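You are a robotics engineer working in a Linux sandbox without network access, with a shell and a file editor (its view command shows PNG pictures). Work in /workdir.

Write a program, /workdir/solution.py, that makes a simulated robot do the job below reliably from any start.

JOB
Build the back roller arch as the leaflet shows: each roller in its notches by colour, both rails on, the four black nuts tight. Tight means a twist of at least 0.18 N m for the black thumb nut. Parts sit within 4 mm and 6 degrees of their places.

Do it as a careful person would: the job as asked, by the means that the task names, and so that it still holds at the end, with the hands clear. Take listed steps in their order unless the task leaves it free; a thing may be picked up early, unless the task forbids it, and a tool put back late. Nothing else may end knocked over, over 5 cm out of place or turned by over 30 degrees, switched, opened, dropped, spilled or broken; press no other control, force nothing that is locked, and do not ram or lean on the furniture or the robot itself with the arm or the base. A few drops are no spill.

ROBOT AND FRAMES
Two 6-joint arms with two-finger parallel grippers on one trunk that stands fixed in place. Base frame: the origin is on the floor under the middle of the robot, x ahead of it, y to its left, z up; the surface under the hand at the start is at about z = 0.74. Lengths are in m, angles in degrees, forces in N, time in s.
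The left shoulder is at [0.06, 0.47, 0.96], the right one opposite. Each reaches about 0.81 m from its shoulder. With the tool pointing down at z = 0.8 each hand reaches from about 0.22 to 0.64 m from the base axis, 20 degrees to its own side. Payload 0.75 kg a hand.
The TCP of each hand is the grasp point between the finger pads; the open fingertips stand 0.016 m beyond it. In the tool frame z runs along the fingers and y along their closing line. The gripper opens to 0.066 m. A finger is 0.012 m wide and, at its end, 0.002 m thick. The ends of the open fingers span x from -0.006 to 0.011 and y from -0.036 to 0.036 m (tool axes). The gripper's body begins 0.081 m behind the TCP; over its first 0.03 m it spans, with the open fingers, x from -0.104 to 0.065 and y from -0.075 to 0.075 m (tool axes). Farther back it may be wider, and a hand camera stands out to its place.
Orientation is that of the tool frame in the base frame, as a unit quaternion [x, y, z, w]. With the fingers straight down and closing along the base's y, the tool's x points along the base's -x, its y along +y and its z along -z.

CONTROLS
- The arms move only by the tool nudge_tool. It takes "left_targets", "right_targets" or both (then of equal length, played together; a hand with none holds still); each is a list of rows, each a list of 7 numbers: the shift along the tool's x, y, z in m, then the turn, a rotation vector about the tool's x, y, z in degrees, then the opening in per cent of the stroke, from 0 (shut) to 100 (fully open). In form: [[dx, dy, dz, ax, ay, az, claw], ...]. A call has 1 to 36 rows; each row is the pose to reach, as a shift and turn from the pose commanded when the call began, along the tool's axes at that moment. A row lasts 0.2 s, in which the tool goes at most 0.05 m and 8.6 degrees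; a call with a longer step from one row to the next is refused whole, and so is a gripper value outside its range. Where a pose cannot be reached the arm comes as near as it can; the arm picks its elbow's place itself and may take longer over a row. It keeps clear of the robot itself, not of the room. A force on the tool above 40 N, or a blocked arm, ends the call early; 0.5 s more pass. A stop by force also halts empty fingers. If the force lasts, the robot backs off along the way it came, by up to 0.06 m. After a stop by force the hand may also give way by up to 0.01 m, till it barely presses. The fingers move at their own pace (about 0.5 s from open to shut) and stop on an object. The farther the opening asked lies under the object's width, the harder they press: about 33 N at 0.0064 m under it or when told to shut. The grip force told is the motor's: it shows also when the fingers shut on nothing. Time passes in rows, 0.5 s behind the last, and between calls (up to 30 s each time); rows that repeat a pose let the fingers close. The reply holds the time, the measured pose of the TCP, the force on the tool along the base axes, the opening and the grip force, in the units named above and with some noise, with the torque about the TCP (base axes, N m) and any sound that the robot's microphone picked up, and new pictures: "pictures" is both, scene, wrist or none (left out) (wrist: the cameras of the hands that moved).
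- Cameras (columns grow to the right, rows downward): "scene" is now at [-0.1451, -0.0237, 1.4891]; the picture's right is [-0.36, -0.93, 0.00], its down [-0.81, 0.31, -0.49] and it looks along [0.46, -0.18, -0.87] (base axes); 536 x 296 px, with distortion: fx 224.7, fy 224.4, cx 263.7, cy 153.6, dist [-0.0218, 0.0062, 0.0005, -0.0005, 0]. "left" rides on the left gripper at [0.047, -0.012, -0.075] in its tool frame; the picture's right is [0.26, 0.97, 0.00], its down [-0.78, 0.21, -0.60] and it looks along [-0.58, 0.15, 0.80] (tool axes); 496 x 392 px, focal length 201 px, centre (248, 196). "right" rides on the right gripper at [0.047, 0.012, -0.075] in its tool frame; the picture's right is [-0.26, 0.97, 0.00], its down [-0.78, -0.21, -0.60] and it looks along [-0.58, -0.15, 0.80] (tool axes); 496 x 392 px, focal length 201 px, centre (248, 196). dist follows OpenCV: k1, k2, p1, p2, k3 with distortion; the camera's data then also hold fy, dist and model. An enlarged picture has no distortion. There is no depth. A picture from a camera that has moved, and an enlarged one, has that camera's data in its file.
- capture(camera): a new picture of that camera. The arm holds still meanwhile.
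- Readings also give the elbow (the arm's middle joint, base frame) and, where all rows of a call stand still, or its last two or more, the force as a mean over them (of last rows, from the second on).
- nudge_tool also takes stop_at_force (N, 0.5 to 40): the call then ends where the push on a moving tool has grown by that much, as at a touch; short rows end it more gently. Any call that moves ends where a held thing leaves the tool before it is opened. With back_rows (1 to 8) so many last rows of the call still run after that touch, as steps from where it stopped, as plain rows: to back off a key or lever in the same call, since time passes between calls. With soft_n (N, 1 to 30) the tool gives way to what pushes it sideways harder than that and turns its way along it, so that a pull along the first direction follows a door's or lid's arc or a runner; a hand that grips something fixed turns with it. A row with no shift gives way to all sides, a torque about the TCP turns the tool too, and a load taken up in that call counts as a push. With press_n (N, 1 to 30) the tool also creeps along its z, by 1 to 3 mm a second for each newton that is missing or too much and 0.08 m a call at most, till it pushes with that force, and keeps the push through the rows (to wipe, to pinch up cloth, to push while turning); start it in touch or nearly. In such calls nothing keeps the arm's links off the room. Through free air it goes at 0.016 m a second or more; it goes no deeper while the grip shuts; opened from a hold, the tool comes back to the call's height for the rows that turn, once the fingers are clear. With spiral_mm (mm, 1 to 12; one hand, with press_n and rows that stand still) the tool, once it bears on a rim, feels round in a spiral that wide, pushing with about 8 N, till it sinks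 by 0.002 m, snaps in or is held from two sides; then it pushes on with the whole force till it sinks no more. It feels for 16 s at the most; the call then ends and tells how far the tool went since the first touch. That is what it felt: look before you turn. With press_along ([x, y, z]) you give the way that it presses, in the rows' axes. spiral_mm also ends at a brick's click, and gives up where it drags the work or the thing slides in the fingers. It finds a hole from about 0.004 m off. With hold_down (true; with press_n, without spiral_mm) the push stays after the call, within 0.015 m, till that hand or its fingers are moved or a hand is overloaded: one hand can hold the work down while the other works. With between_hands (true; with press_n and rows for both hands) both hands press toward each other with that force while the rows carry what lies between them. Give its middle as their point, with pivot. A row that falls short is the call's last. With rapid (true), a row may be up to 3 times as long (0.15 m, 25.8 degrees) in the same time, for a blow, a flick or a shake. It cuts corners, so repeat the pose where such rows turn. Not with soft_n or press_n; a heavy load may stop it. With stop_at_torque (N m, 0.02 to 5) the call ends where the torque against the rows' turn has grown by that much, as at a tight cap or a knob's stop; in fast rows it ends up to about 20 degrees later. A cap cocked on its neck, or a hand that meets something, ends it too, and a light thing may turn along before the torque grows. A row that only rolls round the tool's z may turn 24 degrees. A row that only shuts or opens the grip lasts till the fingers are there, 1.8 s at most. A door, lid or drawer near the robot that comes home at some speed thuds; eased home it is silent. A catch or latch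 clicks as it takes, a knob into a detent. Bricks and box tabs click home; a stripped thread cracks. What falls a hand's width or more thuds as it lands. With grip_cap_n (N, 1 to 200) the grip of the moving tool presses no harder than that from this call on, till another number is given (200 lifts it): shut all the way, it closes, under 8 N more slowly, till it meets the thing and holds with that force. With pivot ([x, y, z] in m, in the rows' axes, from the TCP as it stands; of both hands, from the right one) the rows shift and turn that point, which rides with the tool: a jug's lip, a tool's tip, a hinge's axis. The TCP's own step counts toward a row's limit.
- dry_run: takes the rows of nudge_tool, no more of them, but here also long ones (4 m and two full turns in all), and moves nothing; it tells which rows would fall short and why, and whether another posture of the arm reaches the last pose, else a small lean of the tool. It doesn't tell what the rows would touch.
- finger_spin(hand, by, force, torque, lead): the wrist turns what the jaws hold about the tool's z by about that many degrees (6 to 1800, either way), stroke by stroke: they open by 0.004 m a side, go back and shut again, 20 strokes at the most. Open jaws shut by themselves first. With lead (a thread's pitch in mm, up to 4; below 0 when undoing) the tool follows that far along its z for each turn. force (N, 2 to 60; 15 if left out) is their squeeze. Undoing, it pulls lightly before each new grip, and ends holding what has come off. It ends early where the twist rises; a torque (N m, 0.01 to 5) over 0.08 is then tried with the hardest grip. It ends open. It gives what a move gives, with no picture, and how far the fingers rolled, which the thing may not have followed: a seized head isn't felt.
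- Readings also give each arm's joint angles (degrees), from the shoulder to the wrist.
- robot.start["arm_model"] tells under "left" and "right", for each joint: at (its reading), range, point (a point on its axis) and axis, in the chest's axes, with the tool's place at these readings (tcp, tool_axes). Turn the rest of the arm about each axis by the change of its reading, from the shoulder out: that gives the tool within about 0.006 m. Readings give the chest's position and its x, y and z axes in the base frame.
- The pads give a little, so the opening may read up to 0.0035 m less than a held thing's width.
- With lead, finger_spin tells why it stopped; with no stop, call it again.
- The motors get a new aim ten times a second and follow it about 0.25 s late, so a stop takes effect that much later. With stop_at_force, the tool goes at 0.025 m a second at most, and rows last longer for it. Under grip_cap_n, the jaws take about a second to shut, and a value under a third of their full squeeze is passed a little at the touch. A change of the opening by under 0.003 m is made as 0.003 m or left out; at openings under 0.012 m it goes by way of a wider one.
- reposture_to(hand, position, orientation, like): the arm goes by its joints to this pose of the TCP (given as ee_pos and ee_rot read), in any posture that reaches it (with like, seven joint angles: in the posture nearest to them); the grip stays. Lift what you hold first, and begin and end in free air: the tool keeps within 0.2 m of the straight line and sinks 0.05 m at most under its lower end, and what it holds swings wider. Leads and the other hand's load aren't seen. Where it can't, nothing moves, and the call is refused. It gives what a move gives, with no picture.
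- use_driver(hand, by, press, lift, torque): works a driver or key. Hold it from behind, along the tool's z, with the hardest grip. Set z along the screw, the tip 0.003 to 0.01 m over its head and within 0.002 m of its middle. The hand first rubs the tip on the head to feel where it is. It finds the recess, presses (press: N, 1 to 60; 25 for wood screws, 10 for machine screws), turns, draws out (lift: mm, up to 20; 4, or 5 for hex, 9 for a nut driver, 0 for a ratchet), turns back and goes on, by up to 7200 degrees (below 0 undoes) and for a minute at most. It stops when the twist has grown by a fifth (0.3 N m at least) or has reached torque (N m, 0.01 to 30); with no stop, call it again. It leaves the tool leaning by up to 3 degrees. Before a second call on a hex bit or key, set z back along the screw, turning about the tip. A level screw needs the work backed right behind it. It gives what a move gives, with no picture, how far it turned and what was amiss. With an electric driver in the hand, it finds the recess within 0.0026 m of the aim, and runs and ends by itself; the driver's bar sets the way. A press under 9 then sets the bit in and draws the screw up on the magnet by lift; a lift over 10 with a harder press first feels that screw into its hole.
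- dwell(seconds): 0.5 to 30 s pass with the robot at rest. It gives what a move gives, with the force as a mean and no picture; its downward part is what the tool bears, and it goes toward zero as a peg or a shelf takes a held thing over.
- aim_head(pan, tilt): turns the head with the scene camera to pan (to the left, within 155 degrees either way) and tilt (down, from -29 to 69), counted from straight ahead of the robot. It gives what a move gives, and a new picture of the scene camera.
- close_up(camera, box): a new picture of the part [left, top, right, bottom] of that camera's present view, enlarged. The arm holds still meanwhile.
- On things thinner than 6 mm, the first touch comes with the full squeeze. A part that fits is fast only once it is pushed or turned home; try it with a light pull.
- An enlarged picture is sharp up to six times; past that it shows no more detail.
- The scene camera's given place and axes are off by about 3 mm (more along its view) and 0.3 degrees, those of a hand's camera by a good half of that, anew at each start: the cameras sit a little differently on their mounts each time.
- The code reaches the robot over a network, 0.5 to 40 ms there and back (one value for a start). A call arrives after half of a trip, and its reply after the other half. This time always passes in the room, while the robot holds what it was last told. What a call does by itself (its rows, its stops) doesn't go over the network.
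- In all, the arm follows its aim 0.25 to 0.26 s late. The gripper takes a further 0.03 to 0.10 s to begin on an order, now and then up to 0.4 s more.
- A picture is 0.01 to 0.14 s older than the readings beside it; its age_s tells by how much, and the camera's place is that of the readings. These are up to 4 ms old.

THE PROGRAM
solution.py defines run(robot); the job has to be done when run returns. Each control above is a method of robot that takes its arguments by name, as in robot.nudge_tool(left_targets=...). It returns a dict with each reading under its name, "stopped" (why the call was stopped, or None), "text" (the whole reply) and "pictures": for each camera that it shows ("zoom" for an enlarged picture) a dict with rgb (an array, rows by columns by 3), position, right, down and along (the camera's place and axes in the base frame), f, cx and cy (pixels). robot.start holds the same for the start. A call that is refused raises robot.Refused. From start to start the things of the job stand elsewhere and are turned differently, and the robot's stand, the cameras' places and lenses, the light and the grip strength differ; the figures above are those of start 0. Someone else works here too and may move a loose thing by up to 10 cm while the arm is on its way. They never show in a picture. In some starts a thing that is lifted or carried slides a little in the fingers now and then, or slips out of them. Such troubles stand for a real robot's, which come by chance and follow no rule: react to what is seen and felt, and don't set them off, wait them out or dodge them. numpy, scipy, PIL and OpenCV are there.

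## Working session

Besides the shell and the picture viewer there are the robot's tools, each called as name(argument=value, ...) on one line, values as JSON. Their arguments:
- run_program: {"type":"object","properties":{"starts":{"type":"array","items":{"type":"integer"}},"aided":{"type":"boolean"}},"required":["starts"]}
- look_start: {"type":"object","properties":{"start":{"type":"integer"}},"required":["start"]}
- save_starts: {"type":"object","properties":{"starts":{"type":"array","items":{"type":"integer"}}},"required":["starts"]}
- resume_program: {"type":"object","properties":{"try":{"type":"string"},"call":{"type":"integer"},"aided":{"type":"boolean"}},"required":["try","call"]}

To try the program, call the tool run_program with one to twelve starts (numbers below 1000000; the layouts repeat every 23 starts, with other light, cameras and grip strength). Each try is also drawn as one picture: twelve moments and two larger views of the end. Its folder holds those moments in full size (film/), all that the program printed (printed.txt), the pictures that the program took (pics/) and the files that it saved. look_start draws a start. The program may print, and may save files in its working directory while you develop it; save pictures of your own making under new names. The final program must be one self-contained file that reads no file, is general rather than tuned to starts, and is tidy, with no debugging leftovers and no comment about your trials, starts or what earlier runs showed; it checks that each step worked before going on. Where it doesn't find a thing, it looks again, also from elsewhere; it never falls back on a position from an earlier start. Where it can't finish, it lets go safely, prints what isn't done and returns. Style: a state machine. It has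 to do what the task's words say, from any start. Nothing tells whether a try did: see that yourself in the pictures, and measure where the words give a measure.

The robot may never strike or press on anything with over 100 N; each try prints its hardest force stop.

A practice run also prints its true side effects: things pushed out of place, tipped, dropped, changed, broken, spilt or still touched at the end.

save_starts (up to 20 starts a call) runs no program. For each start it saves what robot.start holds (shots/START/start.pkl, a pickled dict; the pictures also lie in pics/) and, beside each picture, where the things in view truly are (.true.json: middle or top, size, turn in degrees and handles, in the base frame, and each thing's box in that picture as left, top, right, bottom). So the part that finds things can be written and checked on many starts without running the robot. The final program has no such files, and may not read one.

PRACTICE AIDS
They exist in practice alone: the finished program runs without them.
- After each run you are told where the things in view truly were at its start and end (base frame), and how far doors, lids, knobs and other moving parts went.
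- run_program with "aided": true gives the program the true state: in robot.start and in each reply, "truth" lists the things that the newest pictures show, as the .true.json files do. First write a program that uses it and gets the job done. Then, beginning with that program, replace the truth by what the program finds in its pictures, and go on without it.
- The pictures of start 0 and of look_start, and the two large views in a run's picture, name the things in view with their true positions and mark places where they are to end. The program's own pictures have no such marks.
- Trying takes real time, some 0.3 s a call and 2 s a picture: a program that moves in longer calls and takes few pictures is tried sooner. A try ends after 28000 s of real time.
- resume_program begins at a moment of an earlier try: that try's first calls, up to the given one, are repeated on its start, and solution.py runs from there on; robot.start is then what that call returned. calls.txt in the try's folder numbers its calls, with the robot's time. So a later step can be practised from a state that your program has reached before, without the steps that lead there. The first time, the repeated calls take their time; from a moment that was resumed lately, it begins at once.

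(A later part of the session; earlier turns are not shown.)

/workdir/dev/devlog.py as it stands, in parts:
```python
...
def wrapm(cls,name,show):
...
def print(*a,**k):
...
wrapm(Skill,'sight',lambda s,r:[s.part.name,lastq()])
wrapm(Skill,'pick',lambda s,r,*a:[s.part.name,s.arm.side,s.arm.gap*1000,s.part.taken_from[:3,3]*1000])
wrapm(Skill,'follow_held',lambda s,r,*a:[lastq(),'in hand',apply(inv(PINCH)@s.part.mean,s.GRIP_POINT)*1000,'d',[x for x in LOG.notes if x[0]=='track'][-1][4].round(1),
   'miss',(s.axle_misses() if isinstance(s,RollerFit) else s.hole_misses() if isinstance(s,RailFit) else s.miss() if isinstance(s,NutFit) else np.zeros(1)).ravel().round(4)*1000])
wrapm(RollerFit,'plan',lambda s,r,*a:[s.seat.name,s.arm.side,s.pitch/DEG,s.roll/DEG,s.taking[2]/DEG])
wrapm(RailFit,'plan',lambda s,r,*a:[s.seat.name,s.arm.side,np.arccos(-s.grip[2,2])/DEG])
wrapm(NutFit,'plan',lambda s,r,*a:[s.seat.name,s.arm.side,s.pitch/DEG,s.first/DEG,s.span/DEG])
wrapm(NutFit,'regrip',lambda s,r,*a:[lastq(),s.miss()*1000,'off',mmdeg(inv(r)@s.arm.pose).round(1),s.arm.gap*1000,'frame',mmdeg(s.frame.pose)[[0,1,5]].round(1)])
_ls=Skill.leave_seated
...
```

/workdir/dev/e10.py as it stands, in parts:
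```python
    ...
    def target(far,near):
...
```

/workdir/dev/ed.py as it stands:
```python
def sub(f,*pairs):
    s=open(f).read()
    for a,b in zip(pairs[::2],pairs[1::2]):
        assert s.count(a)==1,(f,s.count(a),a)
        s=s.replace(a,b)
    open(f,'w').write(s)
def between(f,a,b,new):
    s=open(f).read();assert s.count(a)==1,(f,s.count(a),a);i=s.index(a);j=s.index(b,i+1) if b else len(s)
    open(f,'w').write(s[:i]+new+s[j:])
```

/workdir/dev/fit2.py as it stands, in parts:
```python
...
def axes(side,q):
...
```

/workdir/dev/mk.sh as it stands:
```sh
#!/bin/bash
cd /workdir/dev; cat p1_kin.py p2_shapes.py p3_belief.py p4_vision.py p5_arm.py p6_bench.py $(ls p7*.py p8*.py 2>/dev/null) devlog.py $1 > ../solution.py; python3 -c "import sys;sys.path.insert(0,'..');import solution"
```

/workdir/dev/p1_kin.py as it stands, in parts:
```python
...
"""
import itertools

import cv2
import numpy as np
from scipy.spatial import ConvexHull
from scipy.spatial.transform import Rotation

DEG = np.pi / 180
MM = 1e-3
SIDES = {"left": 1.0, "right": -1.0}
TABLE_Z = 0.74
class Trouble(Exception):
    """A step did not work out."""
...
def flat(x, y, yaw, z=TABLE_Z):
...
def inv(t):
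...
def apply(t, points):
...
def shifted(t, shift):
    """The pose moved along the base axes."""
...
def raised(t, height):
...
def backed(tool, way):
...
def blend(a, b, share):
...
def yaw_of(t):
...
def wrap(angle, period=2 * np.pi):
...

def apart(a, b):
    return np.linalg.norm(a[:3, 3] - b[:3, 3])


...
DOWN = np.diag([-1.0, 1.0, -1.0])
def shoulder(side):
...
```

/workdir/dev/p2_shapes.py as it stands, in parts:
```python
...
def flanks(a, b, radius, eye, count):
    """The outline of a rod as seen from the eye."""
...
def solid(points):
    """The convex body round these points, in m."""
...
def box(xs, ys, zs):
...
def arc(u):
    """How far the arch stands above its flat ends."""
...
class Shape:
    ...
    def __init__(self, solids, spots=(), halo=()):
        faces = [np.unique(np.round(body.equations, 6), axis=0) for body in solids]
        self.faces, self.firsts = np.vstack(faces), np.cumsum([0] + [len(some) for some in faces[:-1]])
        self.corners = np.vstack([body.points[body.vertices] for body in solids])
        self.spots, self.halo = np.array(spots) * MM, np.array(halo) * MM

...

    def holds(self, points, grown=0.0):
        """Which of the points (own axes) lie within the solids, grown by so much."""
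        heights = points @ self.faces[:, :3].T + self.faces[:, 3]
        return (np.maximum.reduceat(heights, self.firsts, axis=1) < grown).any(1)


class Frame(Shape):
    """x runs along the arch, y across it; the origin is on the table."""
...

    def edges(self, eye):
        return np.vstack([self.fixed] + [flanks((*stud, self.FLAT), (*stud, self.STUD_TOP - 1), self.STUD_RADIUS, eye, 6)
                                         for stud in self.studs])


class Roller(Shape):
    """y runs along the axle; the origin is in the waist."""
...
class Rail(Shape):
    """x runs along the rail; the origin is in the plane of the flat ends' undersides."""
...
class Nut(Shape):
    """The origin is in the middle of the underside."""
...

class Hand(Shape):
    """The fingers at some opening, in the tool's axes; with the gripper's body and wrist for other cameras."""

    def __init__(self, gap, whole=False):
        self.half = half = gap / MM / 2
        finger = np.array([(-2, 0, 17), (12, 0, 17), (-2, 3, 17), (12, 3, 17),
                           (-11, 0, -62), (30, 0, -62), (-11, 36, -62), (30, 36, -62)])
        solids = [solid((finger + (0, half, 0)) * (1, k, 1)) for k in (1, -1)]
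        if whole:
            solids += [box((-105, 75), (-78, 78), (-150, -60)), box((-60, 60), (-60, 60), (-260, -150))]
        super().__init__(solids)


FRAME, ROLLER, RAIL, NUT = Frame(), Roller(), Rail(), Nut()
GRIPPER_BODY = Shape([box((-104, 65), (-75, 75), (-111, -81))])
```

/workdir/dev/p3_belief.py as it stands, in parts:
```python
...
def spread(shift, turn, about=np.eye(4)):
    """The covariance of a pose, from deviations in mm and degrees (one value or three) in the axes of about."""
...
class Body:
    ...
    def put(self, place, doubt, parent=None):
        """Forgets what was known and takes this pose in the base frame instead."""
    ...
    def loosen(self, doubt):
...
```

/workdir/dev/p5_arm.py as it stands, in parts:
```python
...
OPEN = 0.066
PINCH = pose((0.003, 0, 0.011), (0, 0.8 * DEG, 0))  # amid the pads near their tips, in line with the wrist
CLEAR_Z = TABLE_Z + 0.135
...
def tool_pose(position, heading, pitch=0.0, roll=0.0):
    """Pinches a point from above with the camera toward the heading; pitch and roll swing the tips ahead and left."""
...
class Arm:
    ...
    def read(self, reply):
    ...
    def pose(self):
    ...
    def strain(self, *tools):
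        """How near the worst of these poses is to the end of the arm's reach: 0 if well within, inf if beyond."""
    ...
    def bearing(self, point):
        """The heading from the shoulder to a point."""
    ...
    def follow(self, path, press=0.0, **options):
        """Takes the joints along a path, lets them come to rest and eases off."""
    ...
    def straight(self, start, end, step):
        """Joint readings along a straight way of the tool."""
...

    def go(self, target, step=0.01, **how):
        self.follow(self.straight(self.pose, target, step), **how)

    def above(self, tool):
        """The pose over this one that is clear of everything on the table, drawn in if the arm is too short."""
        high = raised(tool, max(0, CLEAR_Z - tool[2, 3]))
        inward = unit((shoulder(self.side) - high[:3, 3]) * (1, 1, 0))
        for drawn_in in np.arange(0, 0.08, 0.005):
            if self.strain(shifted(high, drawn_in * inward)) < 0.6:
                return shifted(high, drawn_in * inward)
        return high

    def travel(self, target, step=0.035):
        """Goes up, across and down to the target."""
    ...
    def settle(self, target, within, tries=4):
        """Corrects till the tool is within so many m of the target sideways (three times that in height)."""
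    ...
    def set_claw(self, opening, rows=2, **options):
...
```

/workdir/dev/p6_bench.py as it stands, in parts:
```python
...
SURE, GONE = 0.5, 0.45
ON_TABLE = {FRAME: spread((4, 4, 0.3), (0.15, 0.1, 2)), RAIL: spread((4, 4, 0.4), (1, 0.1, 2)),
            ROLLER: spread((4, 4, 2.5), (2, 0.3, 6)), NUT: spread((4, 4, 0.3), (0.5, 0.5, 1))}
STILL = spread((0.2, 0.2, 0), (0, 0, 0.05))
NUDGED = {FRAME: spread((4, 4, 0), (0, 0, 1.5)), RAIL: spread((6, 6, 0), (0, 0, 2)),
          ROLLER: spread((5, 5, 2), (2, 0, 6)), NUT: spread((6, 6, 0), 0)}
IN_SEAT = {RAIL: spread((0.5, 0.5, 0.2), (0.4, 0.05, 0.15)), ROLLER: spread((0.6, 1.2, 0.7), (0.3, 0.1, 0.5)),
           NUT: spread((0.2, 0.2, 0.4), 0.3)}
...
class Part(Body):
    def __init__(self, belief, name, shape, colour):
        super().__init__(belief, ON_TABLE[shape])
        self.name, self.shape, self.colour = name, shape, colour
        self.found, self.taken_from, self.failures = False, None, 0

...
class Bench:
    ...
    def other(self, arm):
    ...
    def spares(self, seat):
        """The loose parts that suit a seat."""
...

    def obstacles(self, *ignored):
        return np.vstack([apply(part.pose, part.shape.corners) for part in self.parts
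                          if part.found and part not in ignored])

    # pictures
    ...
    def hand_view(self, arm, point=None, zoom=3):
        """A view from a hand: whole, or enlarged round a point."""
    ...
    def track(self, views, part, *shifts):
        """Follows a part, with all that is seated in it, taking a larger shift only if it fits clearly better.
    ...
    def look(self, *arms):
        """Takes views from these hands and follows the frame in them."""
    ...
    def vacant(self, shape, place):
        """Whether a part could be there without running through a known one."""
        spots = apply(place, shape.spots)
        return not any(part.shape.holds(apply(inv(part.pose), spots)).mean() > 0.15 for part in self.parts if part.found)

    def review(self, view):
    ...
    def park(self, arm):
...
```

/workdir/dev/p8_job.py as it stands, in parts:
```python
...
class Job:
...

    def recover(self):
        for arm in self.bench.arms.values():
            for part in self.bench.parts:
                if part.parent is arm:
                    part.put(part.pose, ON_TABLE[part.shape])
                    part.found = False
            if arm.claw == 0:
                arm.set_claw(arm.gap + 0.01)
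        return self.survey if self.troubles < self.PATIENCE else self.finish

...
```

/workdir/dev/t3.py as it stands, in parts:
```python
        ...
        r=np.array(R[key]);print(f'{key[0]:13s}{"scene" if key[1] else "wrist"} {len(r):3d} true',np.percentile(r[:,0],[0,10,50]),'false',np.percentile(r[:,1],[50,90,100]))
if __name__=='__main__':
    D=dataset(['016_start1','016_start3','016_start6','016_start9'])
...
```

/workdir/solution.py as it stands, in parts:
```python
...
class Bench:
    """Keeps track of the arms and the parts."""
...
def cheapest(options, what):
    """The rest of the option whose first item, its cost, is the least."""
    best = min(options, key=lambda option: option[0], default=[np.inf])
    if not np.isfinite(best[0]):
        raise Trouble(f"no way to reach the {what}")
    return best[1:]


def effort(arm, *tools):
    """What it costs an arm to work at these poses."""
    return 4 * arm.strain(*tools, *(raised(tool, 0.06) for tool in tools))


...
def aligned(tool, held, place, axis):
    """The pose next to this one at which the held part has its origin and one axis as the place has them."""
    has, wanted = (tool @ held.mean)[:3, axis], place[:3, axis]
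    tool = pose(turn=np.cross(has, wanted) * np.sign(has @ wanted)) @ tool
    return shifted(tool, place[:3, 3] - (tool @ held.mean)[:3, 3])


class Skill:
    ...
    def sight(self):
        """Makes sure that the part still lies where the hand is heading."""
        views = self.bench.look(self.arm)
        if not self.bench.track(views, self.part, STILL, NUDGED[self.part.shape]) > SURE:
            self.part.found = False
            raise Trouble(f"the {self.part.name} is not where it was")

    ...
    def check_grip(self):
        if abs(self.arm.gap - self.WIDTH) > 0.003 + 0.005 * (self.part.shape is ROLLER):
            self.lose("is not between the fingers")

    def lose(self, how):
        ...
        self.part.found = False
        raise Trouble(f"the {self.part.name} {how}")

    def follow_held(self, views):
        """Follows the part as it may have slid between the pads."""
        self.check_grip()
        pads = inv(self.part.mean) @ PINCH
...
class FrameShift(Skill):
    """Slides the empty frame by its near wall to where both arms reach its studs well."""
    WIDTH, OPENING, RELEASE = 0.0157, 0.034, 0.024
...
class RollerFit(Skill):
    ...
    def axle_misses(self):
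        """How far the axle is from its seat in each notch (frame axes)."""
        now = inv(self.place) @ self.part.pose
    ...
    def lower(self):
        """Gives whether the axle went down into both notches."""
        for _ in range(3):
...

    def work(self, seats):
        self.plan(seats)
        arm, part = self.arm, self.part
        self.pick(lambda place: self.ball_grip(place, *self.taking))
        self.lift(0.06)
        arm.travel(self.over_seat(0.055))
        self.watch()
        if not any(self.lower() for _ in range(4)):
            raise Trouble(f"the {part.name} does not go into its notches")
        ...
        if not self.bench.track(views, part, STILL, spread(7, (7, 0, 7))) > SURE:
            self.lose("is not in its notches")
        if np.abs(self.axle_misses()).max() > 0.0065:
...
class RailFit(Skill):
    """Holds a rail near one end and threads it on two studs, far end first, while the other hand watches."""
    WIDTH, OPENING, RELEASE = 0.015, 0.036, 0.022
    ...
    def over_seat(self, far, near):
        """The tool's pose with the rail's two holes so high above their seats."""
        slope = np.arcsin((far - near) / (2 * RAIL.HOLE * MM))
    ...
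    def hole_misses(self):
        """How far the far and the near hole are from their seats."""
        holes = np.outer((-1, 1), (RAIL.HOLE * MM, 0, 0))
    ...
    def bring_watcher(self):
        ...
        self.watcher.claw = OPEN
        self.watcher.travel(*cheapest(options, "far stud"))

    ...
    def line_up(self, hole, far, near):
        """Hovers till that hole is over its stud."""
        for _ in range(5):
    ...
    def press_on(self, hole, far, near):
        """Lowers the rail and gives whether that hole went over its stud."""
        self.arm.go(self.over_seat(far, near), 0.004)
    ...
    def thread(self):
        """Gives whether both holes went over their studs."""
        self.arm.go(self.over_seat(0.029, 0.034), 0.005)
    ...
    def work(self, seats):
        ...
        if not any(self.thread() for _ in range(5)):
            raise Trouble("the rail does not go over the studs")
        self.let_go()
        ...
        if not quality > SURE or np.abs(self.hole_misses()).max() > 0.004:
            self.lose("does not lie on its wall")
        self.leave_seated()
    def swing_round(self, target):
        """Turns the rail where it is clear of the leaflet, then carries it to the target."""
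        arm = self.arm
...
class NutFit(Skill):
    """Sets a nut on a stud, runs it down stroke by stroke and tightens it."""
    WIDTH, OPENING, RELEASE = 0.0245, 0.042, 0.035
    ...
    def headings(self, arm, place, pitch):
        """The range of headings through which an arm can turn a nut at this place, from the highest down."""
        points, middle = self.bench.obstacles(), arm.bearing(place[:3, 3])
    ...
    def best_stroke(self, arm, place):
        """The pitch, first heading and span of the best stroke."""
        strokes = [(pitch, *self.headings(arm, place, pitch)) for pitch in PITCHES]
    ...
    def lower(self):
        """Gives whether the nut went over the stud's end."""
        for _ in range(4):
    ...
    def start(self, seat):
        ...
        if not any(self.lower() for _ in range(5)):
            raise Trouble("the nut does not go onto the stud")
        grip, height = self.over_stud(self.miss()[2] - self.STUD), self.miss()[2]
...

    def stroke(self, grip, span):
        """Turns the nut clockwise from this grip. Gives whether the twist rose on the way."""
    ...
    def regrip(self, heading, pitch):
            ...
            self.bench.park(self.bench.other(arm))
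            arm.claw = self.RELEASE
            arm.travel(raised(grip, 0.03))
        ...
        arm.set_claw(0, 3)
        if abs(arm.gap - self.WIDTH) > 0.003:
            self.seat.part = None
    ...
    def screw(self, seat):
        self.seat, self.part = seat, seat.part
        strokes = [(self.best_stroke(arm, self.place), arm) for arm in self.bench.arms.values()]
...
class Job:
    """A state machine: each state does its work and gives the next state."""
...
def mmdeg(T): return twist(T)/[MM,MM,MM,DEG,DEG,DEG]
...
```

View /workdir/v/a.png

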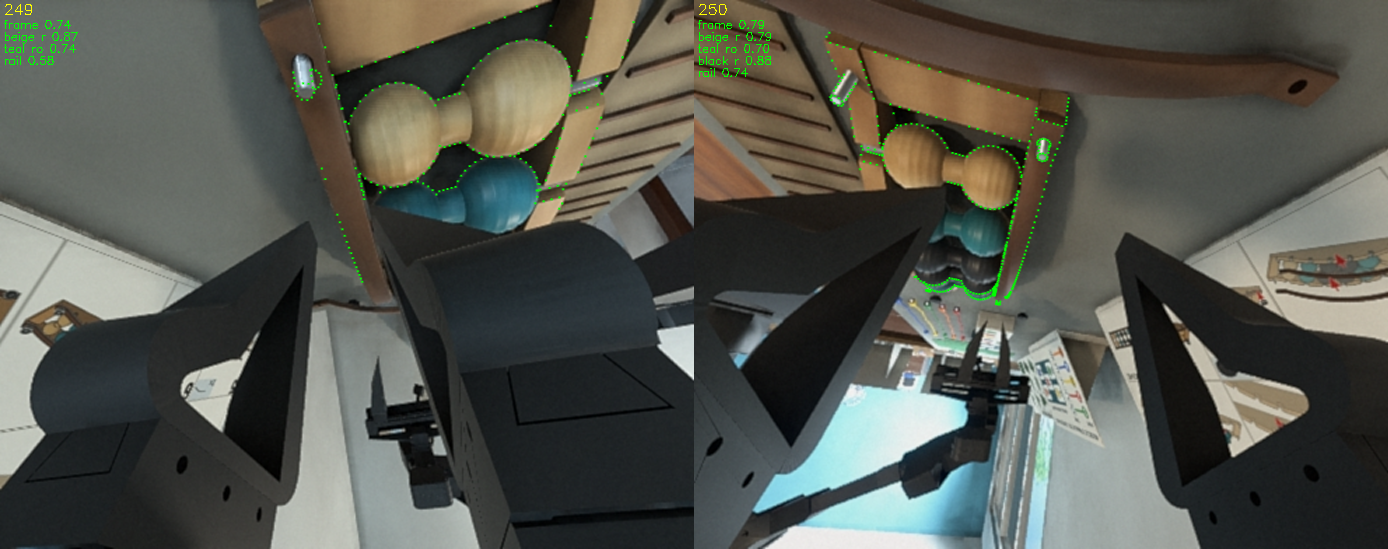

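```bash
cd /workdir/dev; mkdir -p old/v019; cp p*.py devlog.py old/v019/
cat > edit1.py <<'E'
from ed import *
sub('p1_kin.py','import itertools\n','import functools\nimport itertools\nfrom collections import namedtuple\n',
 'from scipy.spatial import ConvexHull\n','from scipy.optimize import linear_sum_assignment\nfrom scipy.spatial import ConvexHull\n',
 '''def apart(a, b):''','''def tilt_of(t):
    return np.arccos(np.clip(t[2, 2], -1, 1))


def apart(a, b):''')
sub('p2_shapes.py',
'''        self.corners = np.vstack([body.points[body.vertices] for body in solids])
''','''        self.hulls = [body.points[body.vertices] for body in solids]
        self.corners = np.vstack(self.hulls)
''',
'''    def holds(self, points, grown=0.0):
        """Which of the points (own axes) lie within the solids, grown by so much."""
        heights = points @ self.faces[:, :3].T + self.faces[:, 3]
        return (np.maximum.reduceat(heights, self.firsts, axis=1) < grown).any(1)
''','''    def depths(self, points):
        """How deep the points (own axes) lie within the solids; below zero outside, down to -0.02."""
        near = ((points > self.corners.min(0) - 0.02) & (points < self.corners.max(0) + 0.02)).all(1)
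        out = np.full(len(points), -0.02)
        heights = points[near] @ self.faces[:, :3].T + self.faces[:, 3]
        out[near] = np.maximum(-np.maximum.reduceat(heights, self.firsts, axis=1).min(1), -0.02)
        return out

    def levelled(self, place):
        """The pose that looks the same as this one and has its z most nearly upward."""
        return place
''',
'''    def edges(self, eye):
        edges = [flanks((0, -6, 0)''','''    def levelled(self, place):
        return place @ pose(turn=(0, np.arctan2(place[2, 0], place[2, 2]), 0))

    def edges(self, eye):
        edges = [flanks((0, -6, 0)''')
between('p2_shapes.py','class Hand(Shape):',None,'''class Hand(Shape):
    """The fingers at some opening, in the tool's axes; with the gripper's body and wrist for other cameras."""

    def __init__(self, gap, whole=False):
        tip = np.array([(x, y + gap / MM / 2, 17) for x in (-2, 5, 12) for y in (0, 3)])
        root = np.array([(x, y + gap / MM / 2, -62) for x in (-11, 10, 30) for y in (0, 36)])
        sides = np.array([(1, 1, 1), (1, -1, 1)])
        self.probes = np.vstack([np.vstack(np.linspace(tip, root, 20)) * side for side in sides]) * MM
        solids = [solid(np.vstack([tip, root]) * side) for side in sides]
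        if whole:
            solids += [box((-105, 75), (-78, 78), (-150, -60)), box((-60, 60), (-60, 60), (-260, -150))]
        super().__init__(solids)


def grid(*axes):
    return np.array(list(itertools.product(*axes)))


FRAME, ROLLER, RAIL, NUT = Frame(), Roller(), Rail(), Nut()
fingers = functools.lru_cache(Hand)
GRIPPER_BODY = np.vstack([grid(np.linspace(-104, 65, 12), np.linspace(-75, 75, 11), [-81]),
                          grid((-104, 77), (-75, -25, 25, 75), (-111, -150)),
                          grid([63], (-33, 0, 33), [-62]), grid([77], (-33, 0, 33), [-81])]) * MM
''')
sub('p5_arm.py','''    def above(self, tool):
        """The pose over this one that is clear of everything on the table, drawn in if the arm is too short."""
        high = raised(tool, max(0, CLEAR_Z - tool[2, 3]))
''','''    def above(self, tool, z=CLEAR_Z):
        """The pose over this one at that height or more, drawn in if the arm is too short."""
        high = raised(tool, max(0, z - tool[2, 3]))
''',
'''    def go(self, target, step=0.01, **how):
        self.follow(self.straight(self.pose, target, step), **how)
''','''    def go(self, target, step=0.01, **how):
        self.follow(self.straight(self.pose, target, step), **how)

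    def go_by(self, stops, step):
        legs = [leg for leg in zip([self.pose] + stops, stops) if np.abs(leg[0] - leg[1]).max() > 0.002]
        self.follow([q for leg in legs for q in self.straight(*leg, step)] or [self.q])
''')
sub('p6_bench.py','''    def obstacles(self, *ignored):
        return np.vstack([apply(part.pose, part.shape.corners) for part in self.parts
                          if part.found and part not in ignored])
''','''    def intrusion(self, points, *ignored):
        """How deep the deepest of these points lies in the table or in a known part."""
        return max(TABLE_Z - points[:, 2].min(), *(part.shape.depths(apply(inv(part.pose), points)).max()
                                                   for part in self.parts if part.found and part not in ignored))

    def clash(self, tool, opening, *ignored):
        """A cost for how far a hand at this pose would run into things."""
        depths = (self.intrusion(apply(tool, fingers(opening).probes), *ignored) + 1 * MM,
                  self.intrusion(apply(tool, GRIPPER_BODY)) + 14 * MM)
        return 0.5 * np.maximum(depths, 0).sum() / MM
''',
'''        return not any(part.shape.holds(apply(inv(part.pose), spots)).mean() > 0.15 for part in self.parts if part.found)
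''','''        return not any((part.shape.depths(apply(inv(part.pose), spots)) > 0).mean() > 0.15
                       for part in self.parts if part.found)
''',
'''        return max(TABLE_Z - points[:, 2].min(), *(part.shape.depths(apply(inv(part.pose), points)).max()
                                                   for part in self.parts if part.found and part not in ignored))
''','''        return max([TABLE_Z - points[:, 2].min()] + [part.shape.depths(apply(inv(part.pose), points)).max()
                                                     for part in self.parts if part.found and part not in ignored])
''',
'self.found, self.taken_from, self.failures = False, None, 0','self.found, self.failures = False, 0')
E
python3 edit1.py
cat > p7_skills.py <<'E'
# ---------------------------------------------------------------- handling

PITCHES = np.arange(0, 41, 5) * DEG
HALF_TURN = pose(turn=(0, 0, np.pi))

# The tool's pose in a part's axes, a cost, the part's width there, and the openings to come and to leave with.
Grip = namedtuple("Grip", "tool cost width opening release")
# An arm and a grip, with the tool's poses in the axes of the part as it lies and of the seat.
Way = namedtuple("Way", "cost arm grip part taking seat placing")


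def cheapest(options, what):
    """The option whose first item, its cost, is the least."""
    best = min(options, key=lambda option: option[0], default=[np.inf])
    if not np.isfinite(best[0]):
        raise Trouble(f"no way to reach the {what}")
    return best


def effort(arm, *tools):
    """What it costs an arm to work at these poses."""
    return 4 * arm.strain(*tools, *(raised(tool, 0.05) for tool in tools))


def aligned(tool, held, place, axis):
    """The pose next to this one at which the held part has its origin and one axis as the place has them."""
    has, wanted = (tool @ held.mean)[:3, axis], place[:3, axis]
    tool = pose(turn=np.cross(has, wanted) * np.sign(has @ wanted)) @ tool
    return shifted(tool, place[:3, 3] - (tool @ held.mean)[:3, 3])


class Skill:
    """What the steps share: choosing a way, picking a part up, following it in the fingers and letting it go."""
    GRIPS, GUISES = [], []  # the guises are the turns after which the part looks the same

    def __init__(self, bench):
        self.bench, self.frame = bench, bench.frame
        self.arm = self.grip = self.part = self.seat = self.taken_at = None

    @property
    def place(self):
        return self.frame.pose @ self.seat.place

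    def handling(self, arm, grip, place, opening, *ignored):
        """The cost of the easiest way to hold a part at this place, and the tool's pose in the place's axes."""
        options = []
        for guise in self.GUISES:
            tool = place @ guise @ grip.tool
            aside = wrap(yaw_of(tool @ pose(turn=DOWN)) - arm.bearing(place[:3, 3]))
            options.append((effort(arm, tool) + 1.5 * (np.pi - tilt_of(tool)) + 0.3 * aside ** 2, guise @ grip.tool))
        best = np.inf, None
        for cost, tool in sorted(options, key=lambda option: option[0]):
            if cost < best[0]:
                best = min(best, (cost + self.bench.clash(place @ tool, opening, *ignored), tool), key=lambda way: way[0])
        return best

    def placing(self, arm, grip, seat):
        return self.handling(arm, grip, self.frame.pose @ seat.place, grip.release)

    def plan(self, seats):
        """Pairs the parts with the seats and gives the way for the easiest pair."""
        parts, ways = self.bench.spares(seats[0]), {}
        for arm, grip in itertools.product(self.bench.arms.values(), self.GRIPS):
            takings = [self.handling(arm, grip, part.pose, grip.opening, part) for part in parts]
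            placings = [self.placing(arm, grip, seat) for seat in seats]
            for (part, taking), (seat, placing) in itertools.product(zip(parts, takings), zip(seats, placings)):
                cost = grip.cost + taking[0] + placing[0] + 4 * apart(part.pose, self.frame.pose @ seat.place)
                way = Way(cost, arm, grip, part, taking[1], seat, placing[1])
                ways[part, seat] = min(way, ways.get((part, seat), way), key=lambda way: way.cost)
        costs = np.reshape([min(ways[part, seat].cost, 100) for part in parts for seat in seats], (-1, len(seats)))
        way = cheapest([ways[parts[row], seats[column]] for row, column in zip(*linear_sum_assignment(costs))],
                       seats[0].name)
        self.arm, self.grip, self.part, self.seat = way.arm, way.grip, way.part, way.seat
        return way

    def sight(self):
        """Makes sure that the part still lies where the hand is heading."""
        views = self.bench.look(self.arm)
        if not self.bench.track(views, self.part, STILL, NUDGED[self.part.shape]) > SURE:
            self.part.found = False
            raise Trouble(f"the {self.part.name} is not where it was")

    def pick(self, taking):
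        """Takes the part with the tool at this pose in the part's axes."""
        arm, part = self.arm, self.part
        self.bench.park(self.bench.other(arm))
        arm.claw, near = self.grip.opening, backed(taking, 0.035)
        arm.travel(raised(part.pose @ near, 0.05))
        self.sight()
        arm.go(part.pose @ near)
        self.sight()
        arm.settle(part.pose @ near, 1 * MM)
        arm.go(part.pose @ taking)
        self.sight()
        arm.settle(part.pose @ taking, 1.5 * MM, 3)
        arm.set_claw(0, 4)
        self.check_grip()
        self.taken_at, pads = arm.pose, arm.pose @ PINCH
        between = inv(pads) @ part.pose
        between[1, 3] -= (between @ taking @ PINCH)[1, 3]
        part.put(pads @ between, spread((2, 0.25, 2), (1.5, 3, 1.5), inv(between)), arm)

    def holds(self):
        least, most = self.grip.width
        return least < self.arm.gap < most

    def check_grip(self):
        if not self.holds():
            self.lose("is not between the fingers")

    def lose(self, how):
        self.part.put(self.part.pose, ON_TABLE[self.part.shape])
        self.part.found = False
        raise Trouble(f"the {self.part.name} {how}")

    def follow_held(self, views):
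        """Follows the part as it may have slid between the pads."""
        self.check_grip()
        pads = inv(self.part.mean) @ PINCH
        slides = [spread((s, 0.05 * s, s), (0.3 * s, s, 0.3 * s), pads) for s in (0.2, 2.5, 8)]
        if self.bench.track(views, self.part, *slides) < SURE:
            raise Trouble(f"the {self.part.name} has swung round in the fingers")

    def watch(self):
        self.follow_held(self.bench.look(self.arm))

    def lift(self, height):
        self.arm.go(raised(self.arm.pose, height))
        self.watch()

    def carry(self, *stops):
        """Takes the held part by these poses to the last one, no higher than the things on the way need."""
        arm, shape = self.arm, self.part.shape
        load = np.vstack([apply(self.part.mean, np.vstack([shape.corners, shape.spots])), fingers(OPEN / 2).probes[::7]])
        for z in np.arange(max(arm.pose[2, 3], stops[-1][2, 3]), CLEAR_Z + 0.05, 0.01).tolist() + [CLEAR_Z + 0.05]:
            way = [arm.above(tool, z) for tool in (arm.pose, *stops)]
            tools = [blend(a, b, share) for a, b in zip(way, way[1:]) for share in np.linspace(0, 1, 25)]
            if self.bench.intrusion(np.vstack([apply(tool, load) for tool in tools]), self.part) < -0.014:
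                break
        arm.go_by(way + [stops[-1]], 0.02)
        self.watch()

    def let_go(self):
        self.arm.go(self.arm.pose)
        self.arm.set_claw(self.grip.release, 3)
        self.taken_at = None
        self.frame.loosen(spread((0.6, 0.6, 0), (0, 0, 0.2)))

    def withdraw(self):
        back = backed(self.arm.pose, 0.03)
        self.arm.go_by([back, raised(back, 0.02)], 0.009)

    def leave_seated(self):
        self.part.put(self.place, IN_SEAT[self.part.shape], self.frame)
        self.seat.part, self.seat.done = self.part, True

    def abandon(self):
        """Puts what is still in the hand back where it was taken."""
        back, self.taken_at = self.taken_at, None
        if back is not None and self.part.parent is self.arm and self.holds():
            self.arm.travel(raised(back, 0.03), 0.02)
            self.arm.go(back, 0.005)


class FrameShift(Skill):
    """Slides the empty frame by its near wall to where both arms reach its studs well."""

    def best_place(self):
        bench, now = self.bench, self.frame.pose
        rest = grid((-32, 0, 32), (-62, 62), [0]) * MM
        things = [(apply(part.pose, rest if part.shape is ROLLER else part.shape.spots),
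                   0.010 if part.shape is ROLLER else 0.026) for part in bench.parts[1:] if part.found]
        points = np.concatenate([some[:, 0] + 1j * some[:, 1] for some, _ in things])
        margins = np.concatenate([np.full(len(some), margin) for some, margin in things])
        steps = grid(np.arange(-0.14, 0.001, 0.004), np.arange(-0.06, 0.061, 0.006), np.arange(-22, 23, 2) * DEG)

        def placed(share):
            moved = steps * share + (now[0, 3], now[1, 3], yaw_of(now))
            return moved[:, :1] + 1j * moved[:, 1:2], np.exp(1j * moved[:, 2:])

        def clearance(middle, way):
            local = (points - middle) / way
            return np.hypot(np.maximum(np.abs(local.real) - FRAME.LENGTH * MM, 0),
                            np.maximum(np.abs(local.imag) - FRAME.OUTER * MM, 0))

        least = np.minimum(margins, clearance(*placed(0))[0] - 1e-6)
        free = np.all([(clearance(*placed(share)) >= least).all(1) for share in (0.25, 0.5, 0.75, 1)], axis=0)
        middle, way = placed(1)
        far_studs = middle + way * (np.array([1, -1]) * FRAME.STUD[0] - 1j * FRAME.STUD[1]) * MM
        reaches = np.abs(far_studs - [complex(*shoulder(side)[:2]) for side in SIDES])
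        moves = np.linalg.norm(steps * (1, 1, 0.18), axis=1)
        costs = np.maximum(reaches, 0.57).max(1) + 0.3 * reaches.mean(1) + 0.1 * moves + 0.1 * np.abs(way.real[:, 0])
        best = np.argmin(np.where(free, costs, np.inf))
        if costs[best] < costs[np.argmin(moves)] - 0.008:
            return flat(middle[best, 0].real, middle[best, 0].imag, np.angle(way[best, 0]))
        return None

    def work(self):
        goal, self.part = self.best_place(), self.frame
        if goal is None:
            return
        options = []
        for arm, u, pitch in itertools.product(self.bench.arms.values(), (0, 48, 96), PITCHES):
            point = np.array([u * SIDES[arm.side], FRAME.STUD[1], FRAME.FLAT + arc(u) - 8]) * MM
            tool = tool_pose(point, np.pi * (arm.side == "left"), pitch)
            options.append((effort(arm, self.frame.pose @ tool, goal @ tool) + 2 * pitch + u / 96, arm, tool))
        cost, self.arm, tool = cheapest(options, "frame")
        self.grip = Grip(tool, cost, (0.0127, 0.0187), 0.034, 0.024)
        self.pick(tool)
        try:
            self.arm.go(goal @ inv(self.frame.mean), 0.008)
            self.follow_held([self.bench.hand_view(self.arm)])
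            self.arm.go(goal @ inv(self.frame.mean), 0.004)
            self.let_go()
        finally:
            now = self.frame.pose
            self.frame.put(flat(now[0, 3], now[1, 3], yaw_of(now)), ON_TABLE[FRAME])
        self.withdraw()
        self.sight()


class RollerFit(Skill):
    """Carries a roller by its waist, or else by a ball, and lowers its axle into a pair of notches."""
    GRIPS = [Grip(backed(tool_pose((0, 0, 0), np.pi / 2, pitch), -0.004), abs(pitch - 5 * DEG), (0.018, 0.032),
                  0.040, 0.037) for pitch in PITCHES[:5]]
    GRIPS += [Grip(tool_pose((0, -ROLLER.BALL_AT * MM, 0), np.pi / 2, pitch), 4, (0.038, 0.046), 0.053, 0.048)
              for pitch in PITCHES[1::2]]
    GUISES = [end @ pose(turn=(0, roll, 0)) for end in (pose(), HALF_TURN) for roll in np.arange(-42, 43, 7) * DEG]

    def over_seat(self, height):
        return raised(aligned(self.place @ self.way.placing, self.part, self.place, 1), height)

    def axle_misses(self):
        """How far the axle is from its seat in each notch (frame axes)."""
        now = inv(self.place) @ self.part.pose
        ends = np.outer((1, -1), (0, FRAME.STUD[1] * MM, 0))
        return apply(now, ends * np.sign(now[1, 1])) - ends

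    def lower(self):
        """Gives whether the axle went down into both notches."""
        for _ in range(3):
            self.arm.go(self.over_seat(0.019), 0.008)
            self.arm.settle(self.over_seat(0.019), 1 * MM)
            self.watch()
            if np.abs(self.axle_misses()[:, :2]).max() < 1.8 * MM:
                break
        self.seat.tried = True
        self.arm.go(self.over_seat(0.001), 0.005)
        self.watch()
        return np.abs(self.axle_misses()).max() < 0.006

    def work(self, seats):
        self.way = self.plan(seats)
        self.pick(self.way.taking)
        self.lift(0.05)
        self.carry(self.over_seat(0.045))
        if not any(self.lower() for _ in range(4)):
            raise Trouble(f"the {self.part.name} does not go into its notches")
        self.let_go()
        self.part.put(self.place, IN_SEAT[ROLLER])
        self.withdraw()
        views = self.bench.look(self.arm)
        self.part.put(self.place, IN_SEAT[ROLLER], self.frame)
        quality = self.bench.track(views, self.part, STILL, spread(7, (7, 0, 7)))
        if not quality > SURE or (np.abs(self.axle_misses()) > (0.0045, 0.0065, 0.009)).any():
            self.lose("is not in its notches")
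        self.leave_seated()


class RailFit(Skill):
    """Holds a rail near one end and threads it on two studs, far end first, while the other hand watches."""
    GRIPS = [Grip(tool_pose(np.array([146, 0, arc(146) + 5.5]) * MM, np.pi, pitch), 4 * abs(pitch - 20 * DEG) - 3 * pitch,
                  (0.012, 0.018), 0.036, 0.022) for pitch in PITCHES[2:7]]
    GUISES = [pose(), HALF_TURN]
    STUD = (FRAME.STUD_TOP - FRAME.FLAT) * MM

    @staticmethod
    def end_for(arm):
        """The turn that points a seat's x toward the end that this arm holds."""
        return HALF_TURN if arm.side == "right" else pose()

    def placing(self, arm, grip, seat):
        tool = self.end_for(arm) @ grip.tool
        return effort(arm, self.frame.pose @ seat.place @ tool) + 8 * (seat.place[1, 3] > 0), tool

    def lengthwise(self):
        return self.place @ self.end_for(self.arm)

    def over_seat(self, far, near):
        """The tool's pose with the rail's two holes so high above their seats."""
        slope = np.arcsin((far - near) / (2 * RAIL.HOLE * MM))
        return self.lengthwise() @ pose((0, 0, (far + near) / 2), (0, slope, 0)) @ inv(self.part.mean)

    def hole_misses(self):
        """How far the far and the near hole are from their seats."""
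        holes = np.outer((-1, 1), (RAIL.HOLE * MM, 0, 0))
        return apply(inv(self.lengthwise()) @ self.part.pose, holes) - holes

    def far_stud(self):
        return apply(self.lengthwise(), (-RAIL.HOLE * MM, 0, self.STUD))

    def swing_round(self, target):
        """Turns the rail where it is clear of the leaflet, then carries it to the target."""
        start = self.arm.pose
        nearer = min((start, target), key=lambda tool: tool[0, 3])[:3, 3] - (0.015, 0, 0)
        self.carry(pose(nearer, start[:3, :3]), pose(nearer, target[:3, :3]), target)

    def bring_watcher(self):
        self.watcher, options = self.bench.other(self.arm), []
        for aside, pitch in itertools.product(np.arange(-60, 61, 15) * DEG, PITCHES[5:]):
            tool = backed(tool_pose(self.far_stud(), yaw_of(self.lengthwise()) + aside, pitch), 0.085)
            options.append((effort(self.watcher, tool) + abs(aside) + 2 * abs(pitch - 30 * DEG), tool))
        self.watcher.claw = OPEN
        self.watcher.travel(cheapest(options, "far stud")[1])

    def watch_both(self, close=False):
        views = self.bench.look(self.arm, self.watcher)
        self.follow_held(views + ([self.bench.hand_view(self.watcher, self.far_stud())] if close else []))

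    def line_up(self, hole, far, near):
        """Hovers till that hole is over its stud."""
        for _ in range(5):
            self.arm.go(self.over_seat(far, near), 0.004)
            self.watch_both(close=hole == 0)
            if np.linalg.norm(self.hole_misses()[hole, :2]) < 1 * MM:
                break

    def press_on(self, hole, far, near):
        """Lowers the rail and gives whether that hole went over its stud."""
        self.arm.go(self.over_seat(far, near), 0.004)
        self.watch_both()
        miss = self.hole_misses()[hole]
        return miss[2] < self.STUD - 3 * MM and np.linalg.norm(miss[:2]) < 2.5 * MM

    def thread(self):
        """Gives whether both holes went over their studs."""
        self.arm.go(self.over_seat(0.029, 0.034), 0.005)
        self.watch_both()
        self.line_up(0, 0.024, 0.030)
        self.seat.tried = True
        if not self.press_on(0, 0.012, 0.026):
            return False
        for _ in range(3):
            self.line_up(1, 0.009, 0.024)
            if self.press_on(1, 0.006, 0.011):
                return self.press_on(0, 0.002, 0.003)
        return False

    def work(self, seats):
        way = self.plan(seats)
        self.part.put(self.part.pose @ way.taking @ inv(way.grip.tool), ON_TABLE[RAIL])
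        self.pick(way.grip.tool)
        self.lift(0.03)
        self.swing_round(self.over_seat(0.05, 0.055))
        self.bring_watcher()
        self.watch_both(close=True)
        if not any(self.thread() for _ in range(5)):
            raise Trouble("the rail does not go over the studs")
        self.let_go()
        self.part.put(self.place, IN_SEAT[RAIL])
        self.withdraw()
        views = self.bench.look(self.arm, self.watcher)
        self.part.put(self.place, IN_SEAT[RAIL], self.frame)
        if not self.bench.track(views, self.part, STILL) > SURE:
            self.lose("does not lie on its wall")
        self.leave_seated()


class NutFit(Skill):
    """Sets a nut on a stud, runs it down stroke by stroke and tightens it."""
    KNOB = np.array([0, 0, 0.010])
    GRIPS = [Grip(tool_pose((0, 0, 0.010), 0, pitch), 0, (0.0215, 0.0275), 0.042, 0.035) for pitch in PITCHES]
    GUISES = [pose(turn=(0, 0, turn)) for turn in np.arange(0, 360, 15) * DEG]
    STUD = (FRAME.STUD_TOP - FRAME.FLAT - RAIL.THICK) * MM
    LEAD, TIGHT = 1 * MM, 0.28

    def knob_grip(self, place, heading, pitch):
        return tool_pose(apply(place, self.KNOB), heading, pitch)

    def headings(self, arm, place, pitch):
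        """The range of headings through which an arm can turn a nut at this place, from the highest down."""
        middle = arm.bearing(place[:3, 3])

        def fine(turn):
            tool = self.knob_grip(place, middle + turn, pitch)
            return arm.strain(tool) < 0.33 and self.bench.intrusion(apply(tool, GRIPPER_BODY)) < -5 * MM

        ends = [list(itertools.takewhile(fine, way * np.arange(0, 111, 5) * DEG)) for way in (1, -1)]
        return (middle + ends[0][-1], ends[0][-1] - ends[1][-1]) if ends[0] else (middle, 0)

    def best_stroke(self, arm, place):
        """The pitch, first heading and span of the best stroke."""
        strokes = [(pitch, *self.headings(arm, place, pitch)) for pitch in PITCHES]
        return max(strokes, key=lambda stroke: min(stroke[2], 130 * DEG) - 2.5 * stroke[0] - 9 * (stroke[2] == 0))

    def placing(self, arm, grip, seat):
        place, pitch = self.frame.pose @ seat.place, PITCHES[[other is grip for other in self.GRIPS]][0]
        first, span = self.headings(arm, place, pitch)
        span = min(span, 120 * DEG)
        first = min(first, arm.bearing(place[:3, 3]) + span / 2)
        return 2 / span + pitch if span else np.inf, (inv(place) @ self.knob_grip(place, first, pitch), span)

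    def over_stud(self, height):
        return raised(aligned(self.place @ self.first_grip, self.part, self.place, 2), self.STUD + height)

    def miss(self):
        return (inv(self.place) @ self.part.pose)[:3, 3]

    def lower(self):
        """Gives whether the nut went over the stud's end."""
        for _ in range(4):
            self.arm.go(self.over_stud(0.003), 0.004)
            self.arm.settle(self.over_stud(0.003), 0.5 * MM, 5)
            self.watch()
            if np.linalg.norm(self.miss()[:2]) < 0.9 * MM:
                break
        self.seat.tried = True
        self.arm.go(self.over_stud(-0.006), 0.002)
        self.arm.go(self.arm.pose, press=3)
        self.watch()
        return self.miss()[2] < self.STUD - 3 * MM and np.linalg.norm(self.miss()[:2]) < 2 * MM

    def start(self, seats):
        way = self.plan(seats)
        self.first_grip, span = way.placing
        self.pick(way.taking)
        self.lift(0.03)
        self.follow_held([self.bench.hand_view(self.arm, apply(self.part.pose, self.KNOB))])
        self.carry(self.over_stud(0.02))
        self.arm.go(self.over_stud(0.009))
        self.watch()
        if not any(self.lower() for _ in range(5)):
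            raise Trouble("the nut does not go onto the stud")
        grip, height = self.over_stud(self.miss()[2] - self.STUD), self.miss()[2]
        self.part.put(raised(self.place, height), spread((0.2, 0.2, 1), 0.3), self.frame)
        self.seat.part = self.part
        self.stroke(grip, span)
        self.let_go()

E
python3 - <<'E'
s=open('old/v019/p7_skills.py').read()
t=s[s.index('    def stroke(self, grip, span):'):s.index("    def work(self, seats):\n        seat = next(")]
t=t.replace("if abs(arm.gap - self.WIDTH) > 0.003:","if not self.holds():").replace("arm.claw = self.RELEASE","arm.claw = self.grip.release")
t=t.replace("self.seat, self.part = seat, seat.part","self.seat, self.part, self.grip = seat, seat.part, self.GRIPS[0]")
t+='''    def work(self, seats):
        self.seat = next((seat for seat in seats if seat.part), None)
        if not self.seat:
            self.start(seats)
        self.screw(self.seat)


'''
open('p7_skills.py','a').write(t)
from ed import *
sub('p8_job.py','''    def recover(self):
''','''    def recover(self):
        if self.skill:
            self.skill.abandon()
''')
sub('devlog.py',"s.part.taken_from[:3,3]*1000","s.part.pose[:3,3]*1000","apply(inv(PINCH)@s.part.mean,s.GRIP_POINT)*1000","(inv(PINCH)@s.part.mean@s.grip.tool@PINCH)[:3,3]*1000 if isinstance(s,RailFit) else (inv(PINCH)@s.part.mean)[:3,3]*1000")
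between('devlog.py',"wrapm(RollerFit,'plan'","wrapm(NutFit,'regrip'",'''def lean(t): return round(180-tilt_of(t)/DEG)
def wayinfo(s,w): return [w.seat.name,w.arm.side,'cost',float(w.cost),'grip',[g is w.grip for g in s.GRIPS].index(True),'lean',lean(w.part.pose@w.taking),lean(w.placing if not isinstance(w.placing,tuple) else w.placing[0]),round(w.placing[1]/DEG) if isinstance(w.placing,tuple) else '']
wrapm(Skill,'plan',lambda s,r,*a:wayinfo(s,r))
''')
E
./mk.sh; python3 - <<'E'
import json,glob
t=json.load(open(glob.glob('/workdir/shots/5/pics/*scene*.true.json')[0]))
print([(x['name'],x['centre'],x['yaw']) for x in t['things']][:3]); print(glob.glob('/workdir/shots/5/pics/*'))
E
```

```text
[('roller frame', [0.599, 0.038, 0.771], -100.0), ('beige roller', [0.406, 0.075, 0.768], -95.0), ('teal roller', [0.391, -0.092, 0.768], -95.0)]
['/workdir/shots/5/pics/000_scene.png', '/workdir/shots/5/pics/000_left.json', '/workdir/shots/5/pics/000_left.png', '/workdir/shots/5/pics/000_scene.json', '/workdir/shots/5/pics/000_scene.true.json', '/workdir/shots/5/pics/000_right.true.json', '/workdir/shots/5/pics/000_right.png', '/workdir/shots/5/pics/000_left.true.json', '/workdir/shots/5/pics/000_right.json']
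```

```bash
cd /workdir/dev; cat > offplan.py <<'E'
import sys,json,glob,pickle,time
sys.path.insert(0,'/workdir')
import solution as S
from solution import *
S.dbg=S.say=lambda *a:None
class R:
    Refused=Exception
def things(n):
    out=[]
    for f in glob.glob(f'/workdir/shots/{n}/pics/*.true.json'):
        for t in json.load(open(f))['things']:
            if not any(o['name']==t['name'] and np.allclose(o['centre'],t['centre'],atol=.003) for o in out): out.append(t)
    return out
def bench(n):
    r=R();r.start=pickle.load(open(f'/workdir/shots/{n}/start.pkl','rb'));b=Bench(r)
    for t in things(n):
        nm=t['name'];x,y,z=t['centre'];yaw=t['yaw']*DEG
        key='frame' if 'frame' in nm else 'rail' if 'rail' in nm else 'nut' if 'nut' in nm else nm
        p=next((p for p in b.parts if p.name==key and not p.found),None)
        if p is None: continue
        if key=='frame': yaw=wrap(yaw-np.pi/2,np.pi)+np.pi/2
        p.put(flat(x,y,yaw,z if p.shape is ROLLER else TABLE_Z),ON_TABLE[p.shape]);p.found=True
    return b
def one(n):
    b=bench(n);t0=time.process_time()
    g=FrameShift(b).best_place()
    if g is not None: b.frame.put(g,ON_TABLE[FRAME])
    out=[f'{n:2d} {mmdeg(b.frame.pose)[[0,1,5]].round().astype(int)}']
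    for st in b.stages:
        while (seats:=[s for s in st if not s.done]):
            sk=Job.SKILLS[seats[0].shape](b)
            try: w=sk.plan(seats)
            except Exception as e: out.append('FAIL:'+seats[0].name);[setattr(s,'done',True) for s in seats];continue
            i=wayinfo(sk,w)
            out.append(f"{''.join(x[0] for x in i[0].split()[:-1])}{i[1][0].upper()}{i[3]:.0f}g{i[5]}({i[7]},{i[8]}{','+str(i[9]) if i[9] else ''})")
            sk.leave_seated()
    return ' '.join(out)+f' {time.process_time()-t0:.0f}s'
if __name__=='__main__':
    from multiprocessing import Pool
    for l in Pool(2).imap(one,eval(sys.argv[1])): _=sys.stdout.write(l+'\n')
E
export OMP_NUM_THREADS=1 OPENBLAS_NUM_THREADS=1; time python3 offplan.py "range(23)"
```

```text
multiprocessing.pool.RemoteTraceback: 
"""
Traceback (most recent call last):
  File "/workdir/dev/offplan.py", line 36, in one
    sk.leave_seated()
    ~~~~~~~~~~~~~~~^^
  File "/workdir/solution.py", line 1869, in _leave
    dbg('SEATED',s.seat.name,lastq(),mmdeg(inv(s.place)@s.part.pose).round(1));_ls(s)
                             ~~~~~^^
  File "/workdir/solution.py", line 1854, in <lambda>
    lastq=lambda n=2:np.array([x[3] for x in LOG.notes if x[0]=='track'][-n:])
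                                             ^^^^^^^^^
AttributeError: 'NoneType' object has no attribute 'notes'
"""

The above exception was the direct cause of the following exception:

Traceback (most recent call last):
  File "/workdir/dev/offplan.py", line 40, in <module>
    for l in Pool(2).imap(one,eval(sys.argv[1])): _=sys.stdout.write(l+'\n')
             ~~~~~~~~~~~~^^^^^^^^^^^^^^^^^^^^^^^
AttributeError: 'NoneType' object has no attribute 'notes'

real	0m2.233s
user	0m3.005s
sys	0m0.575s
```

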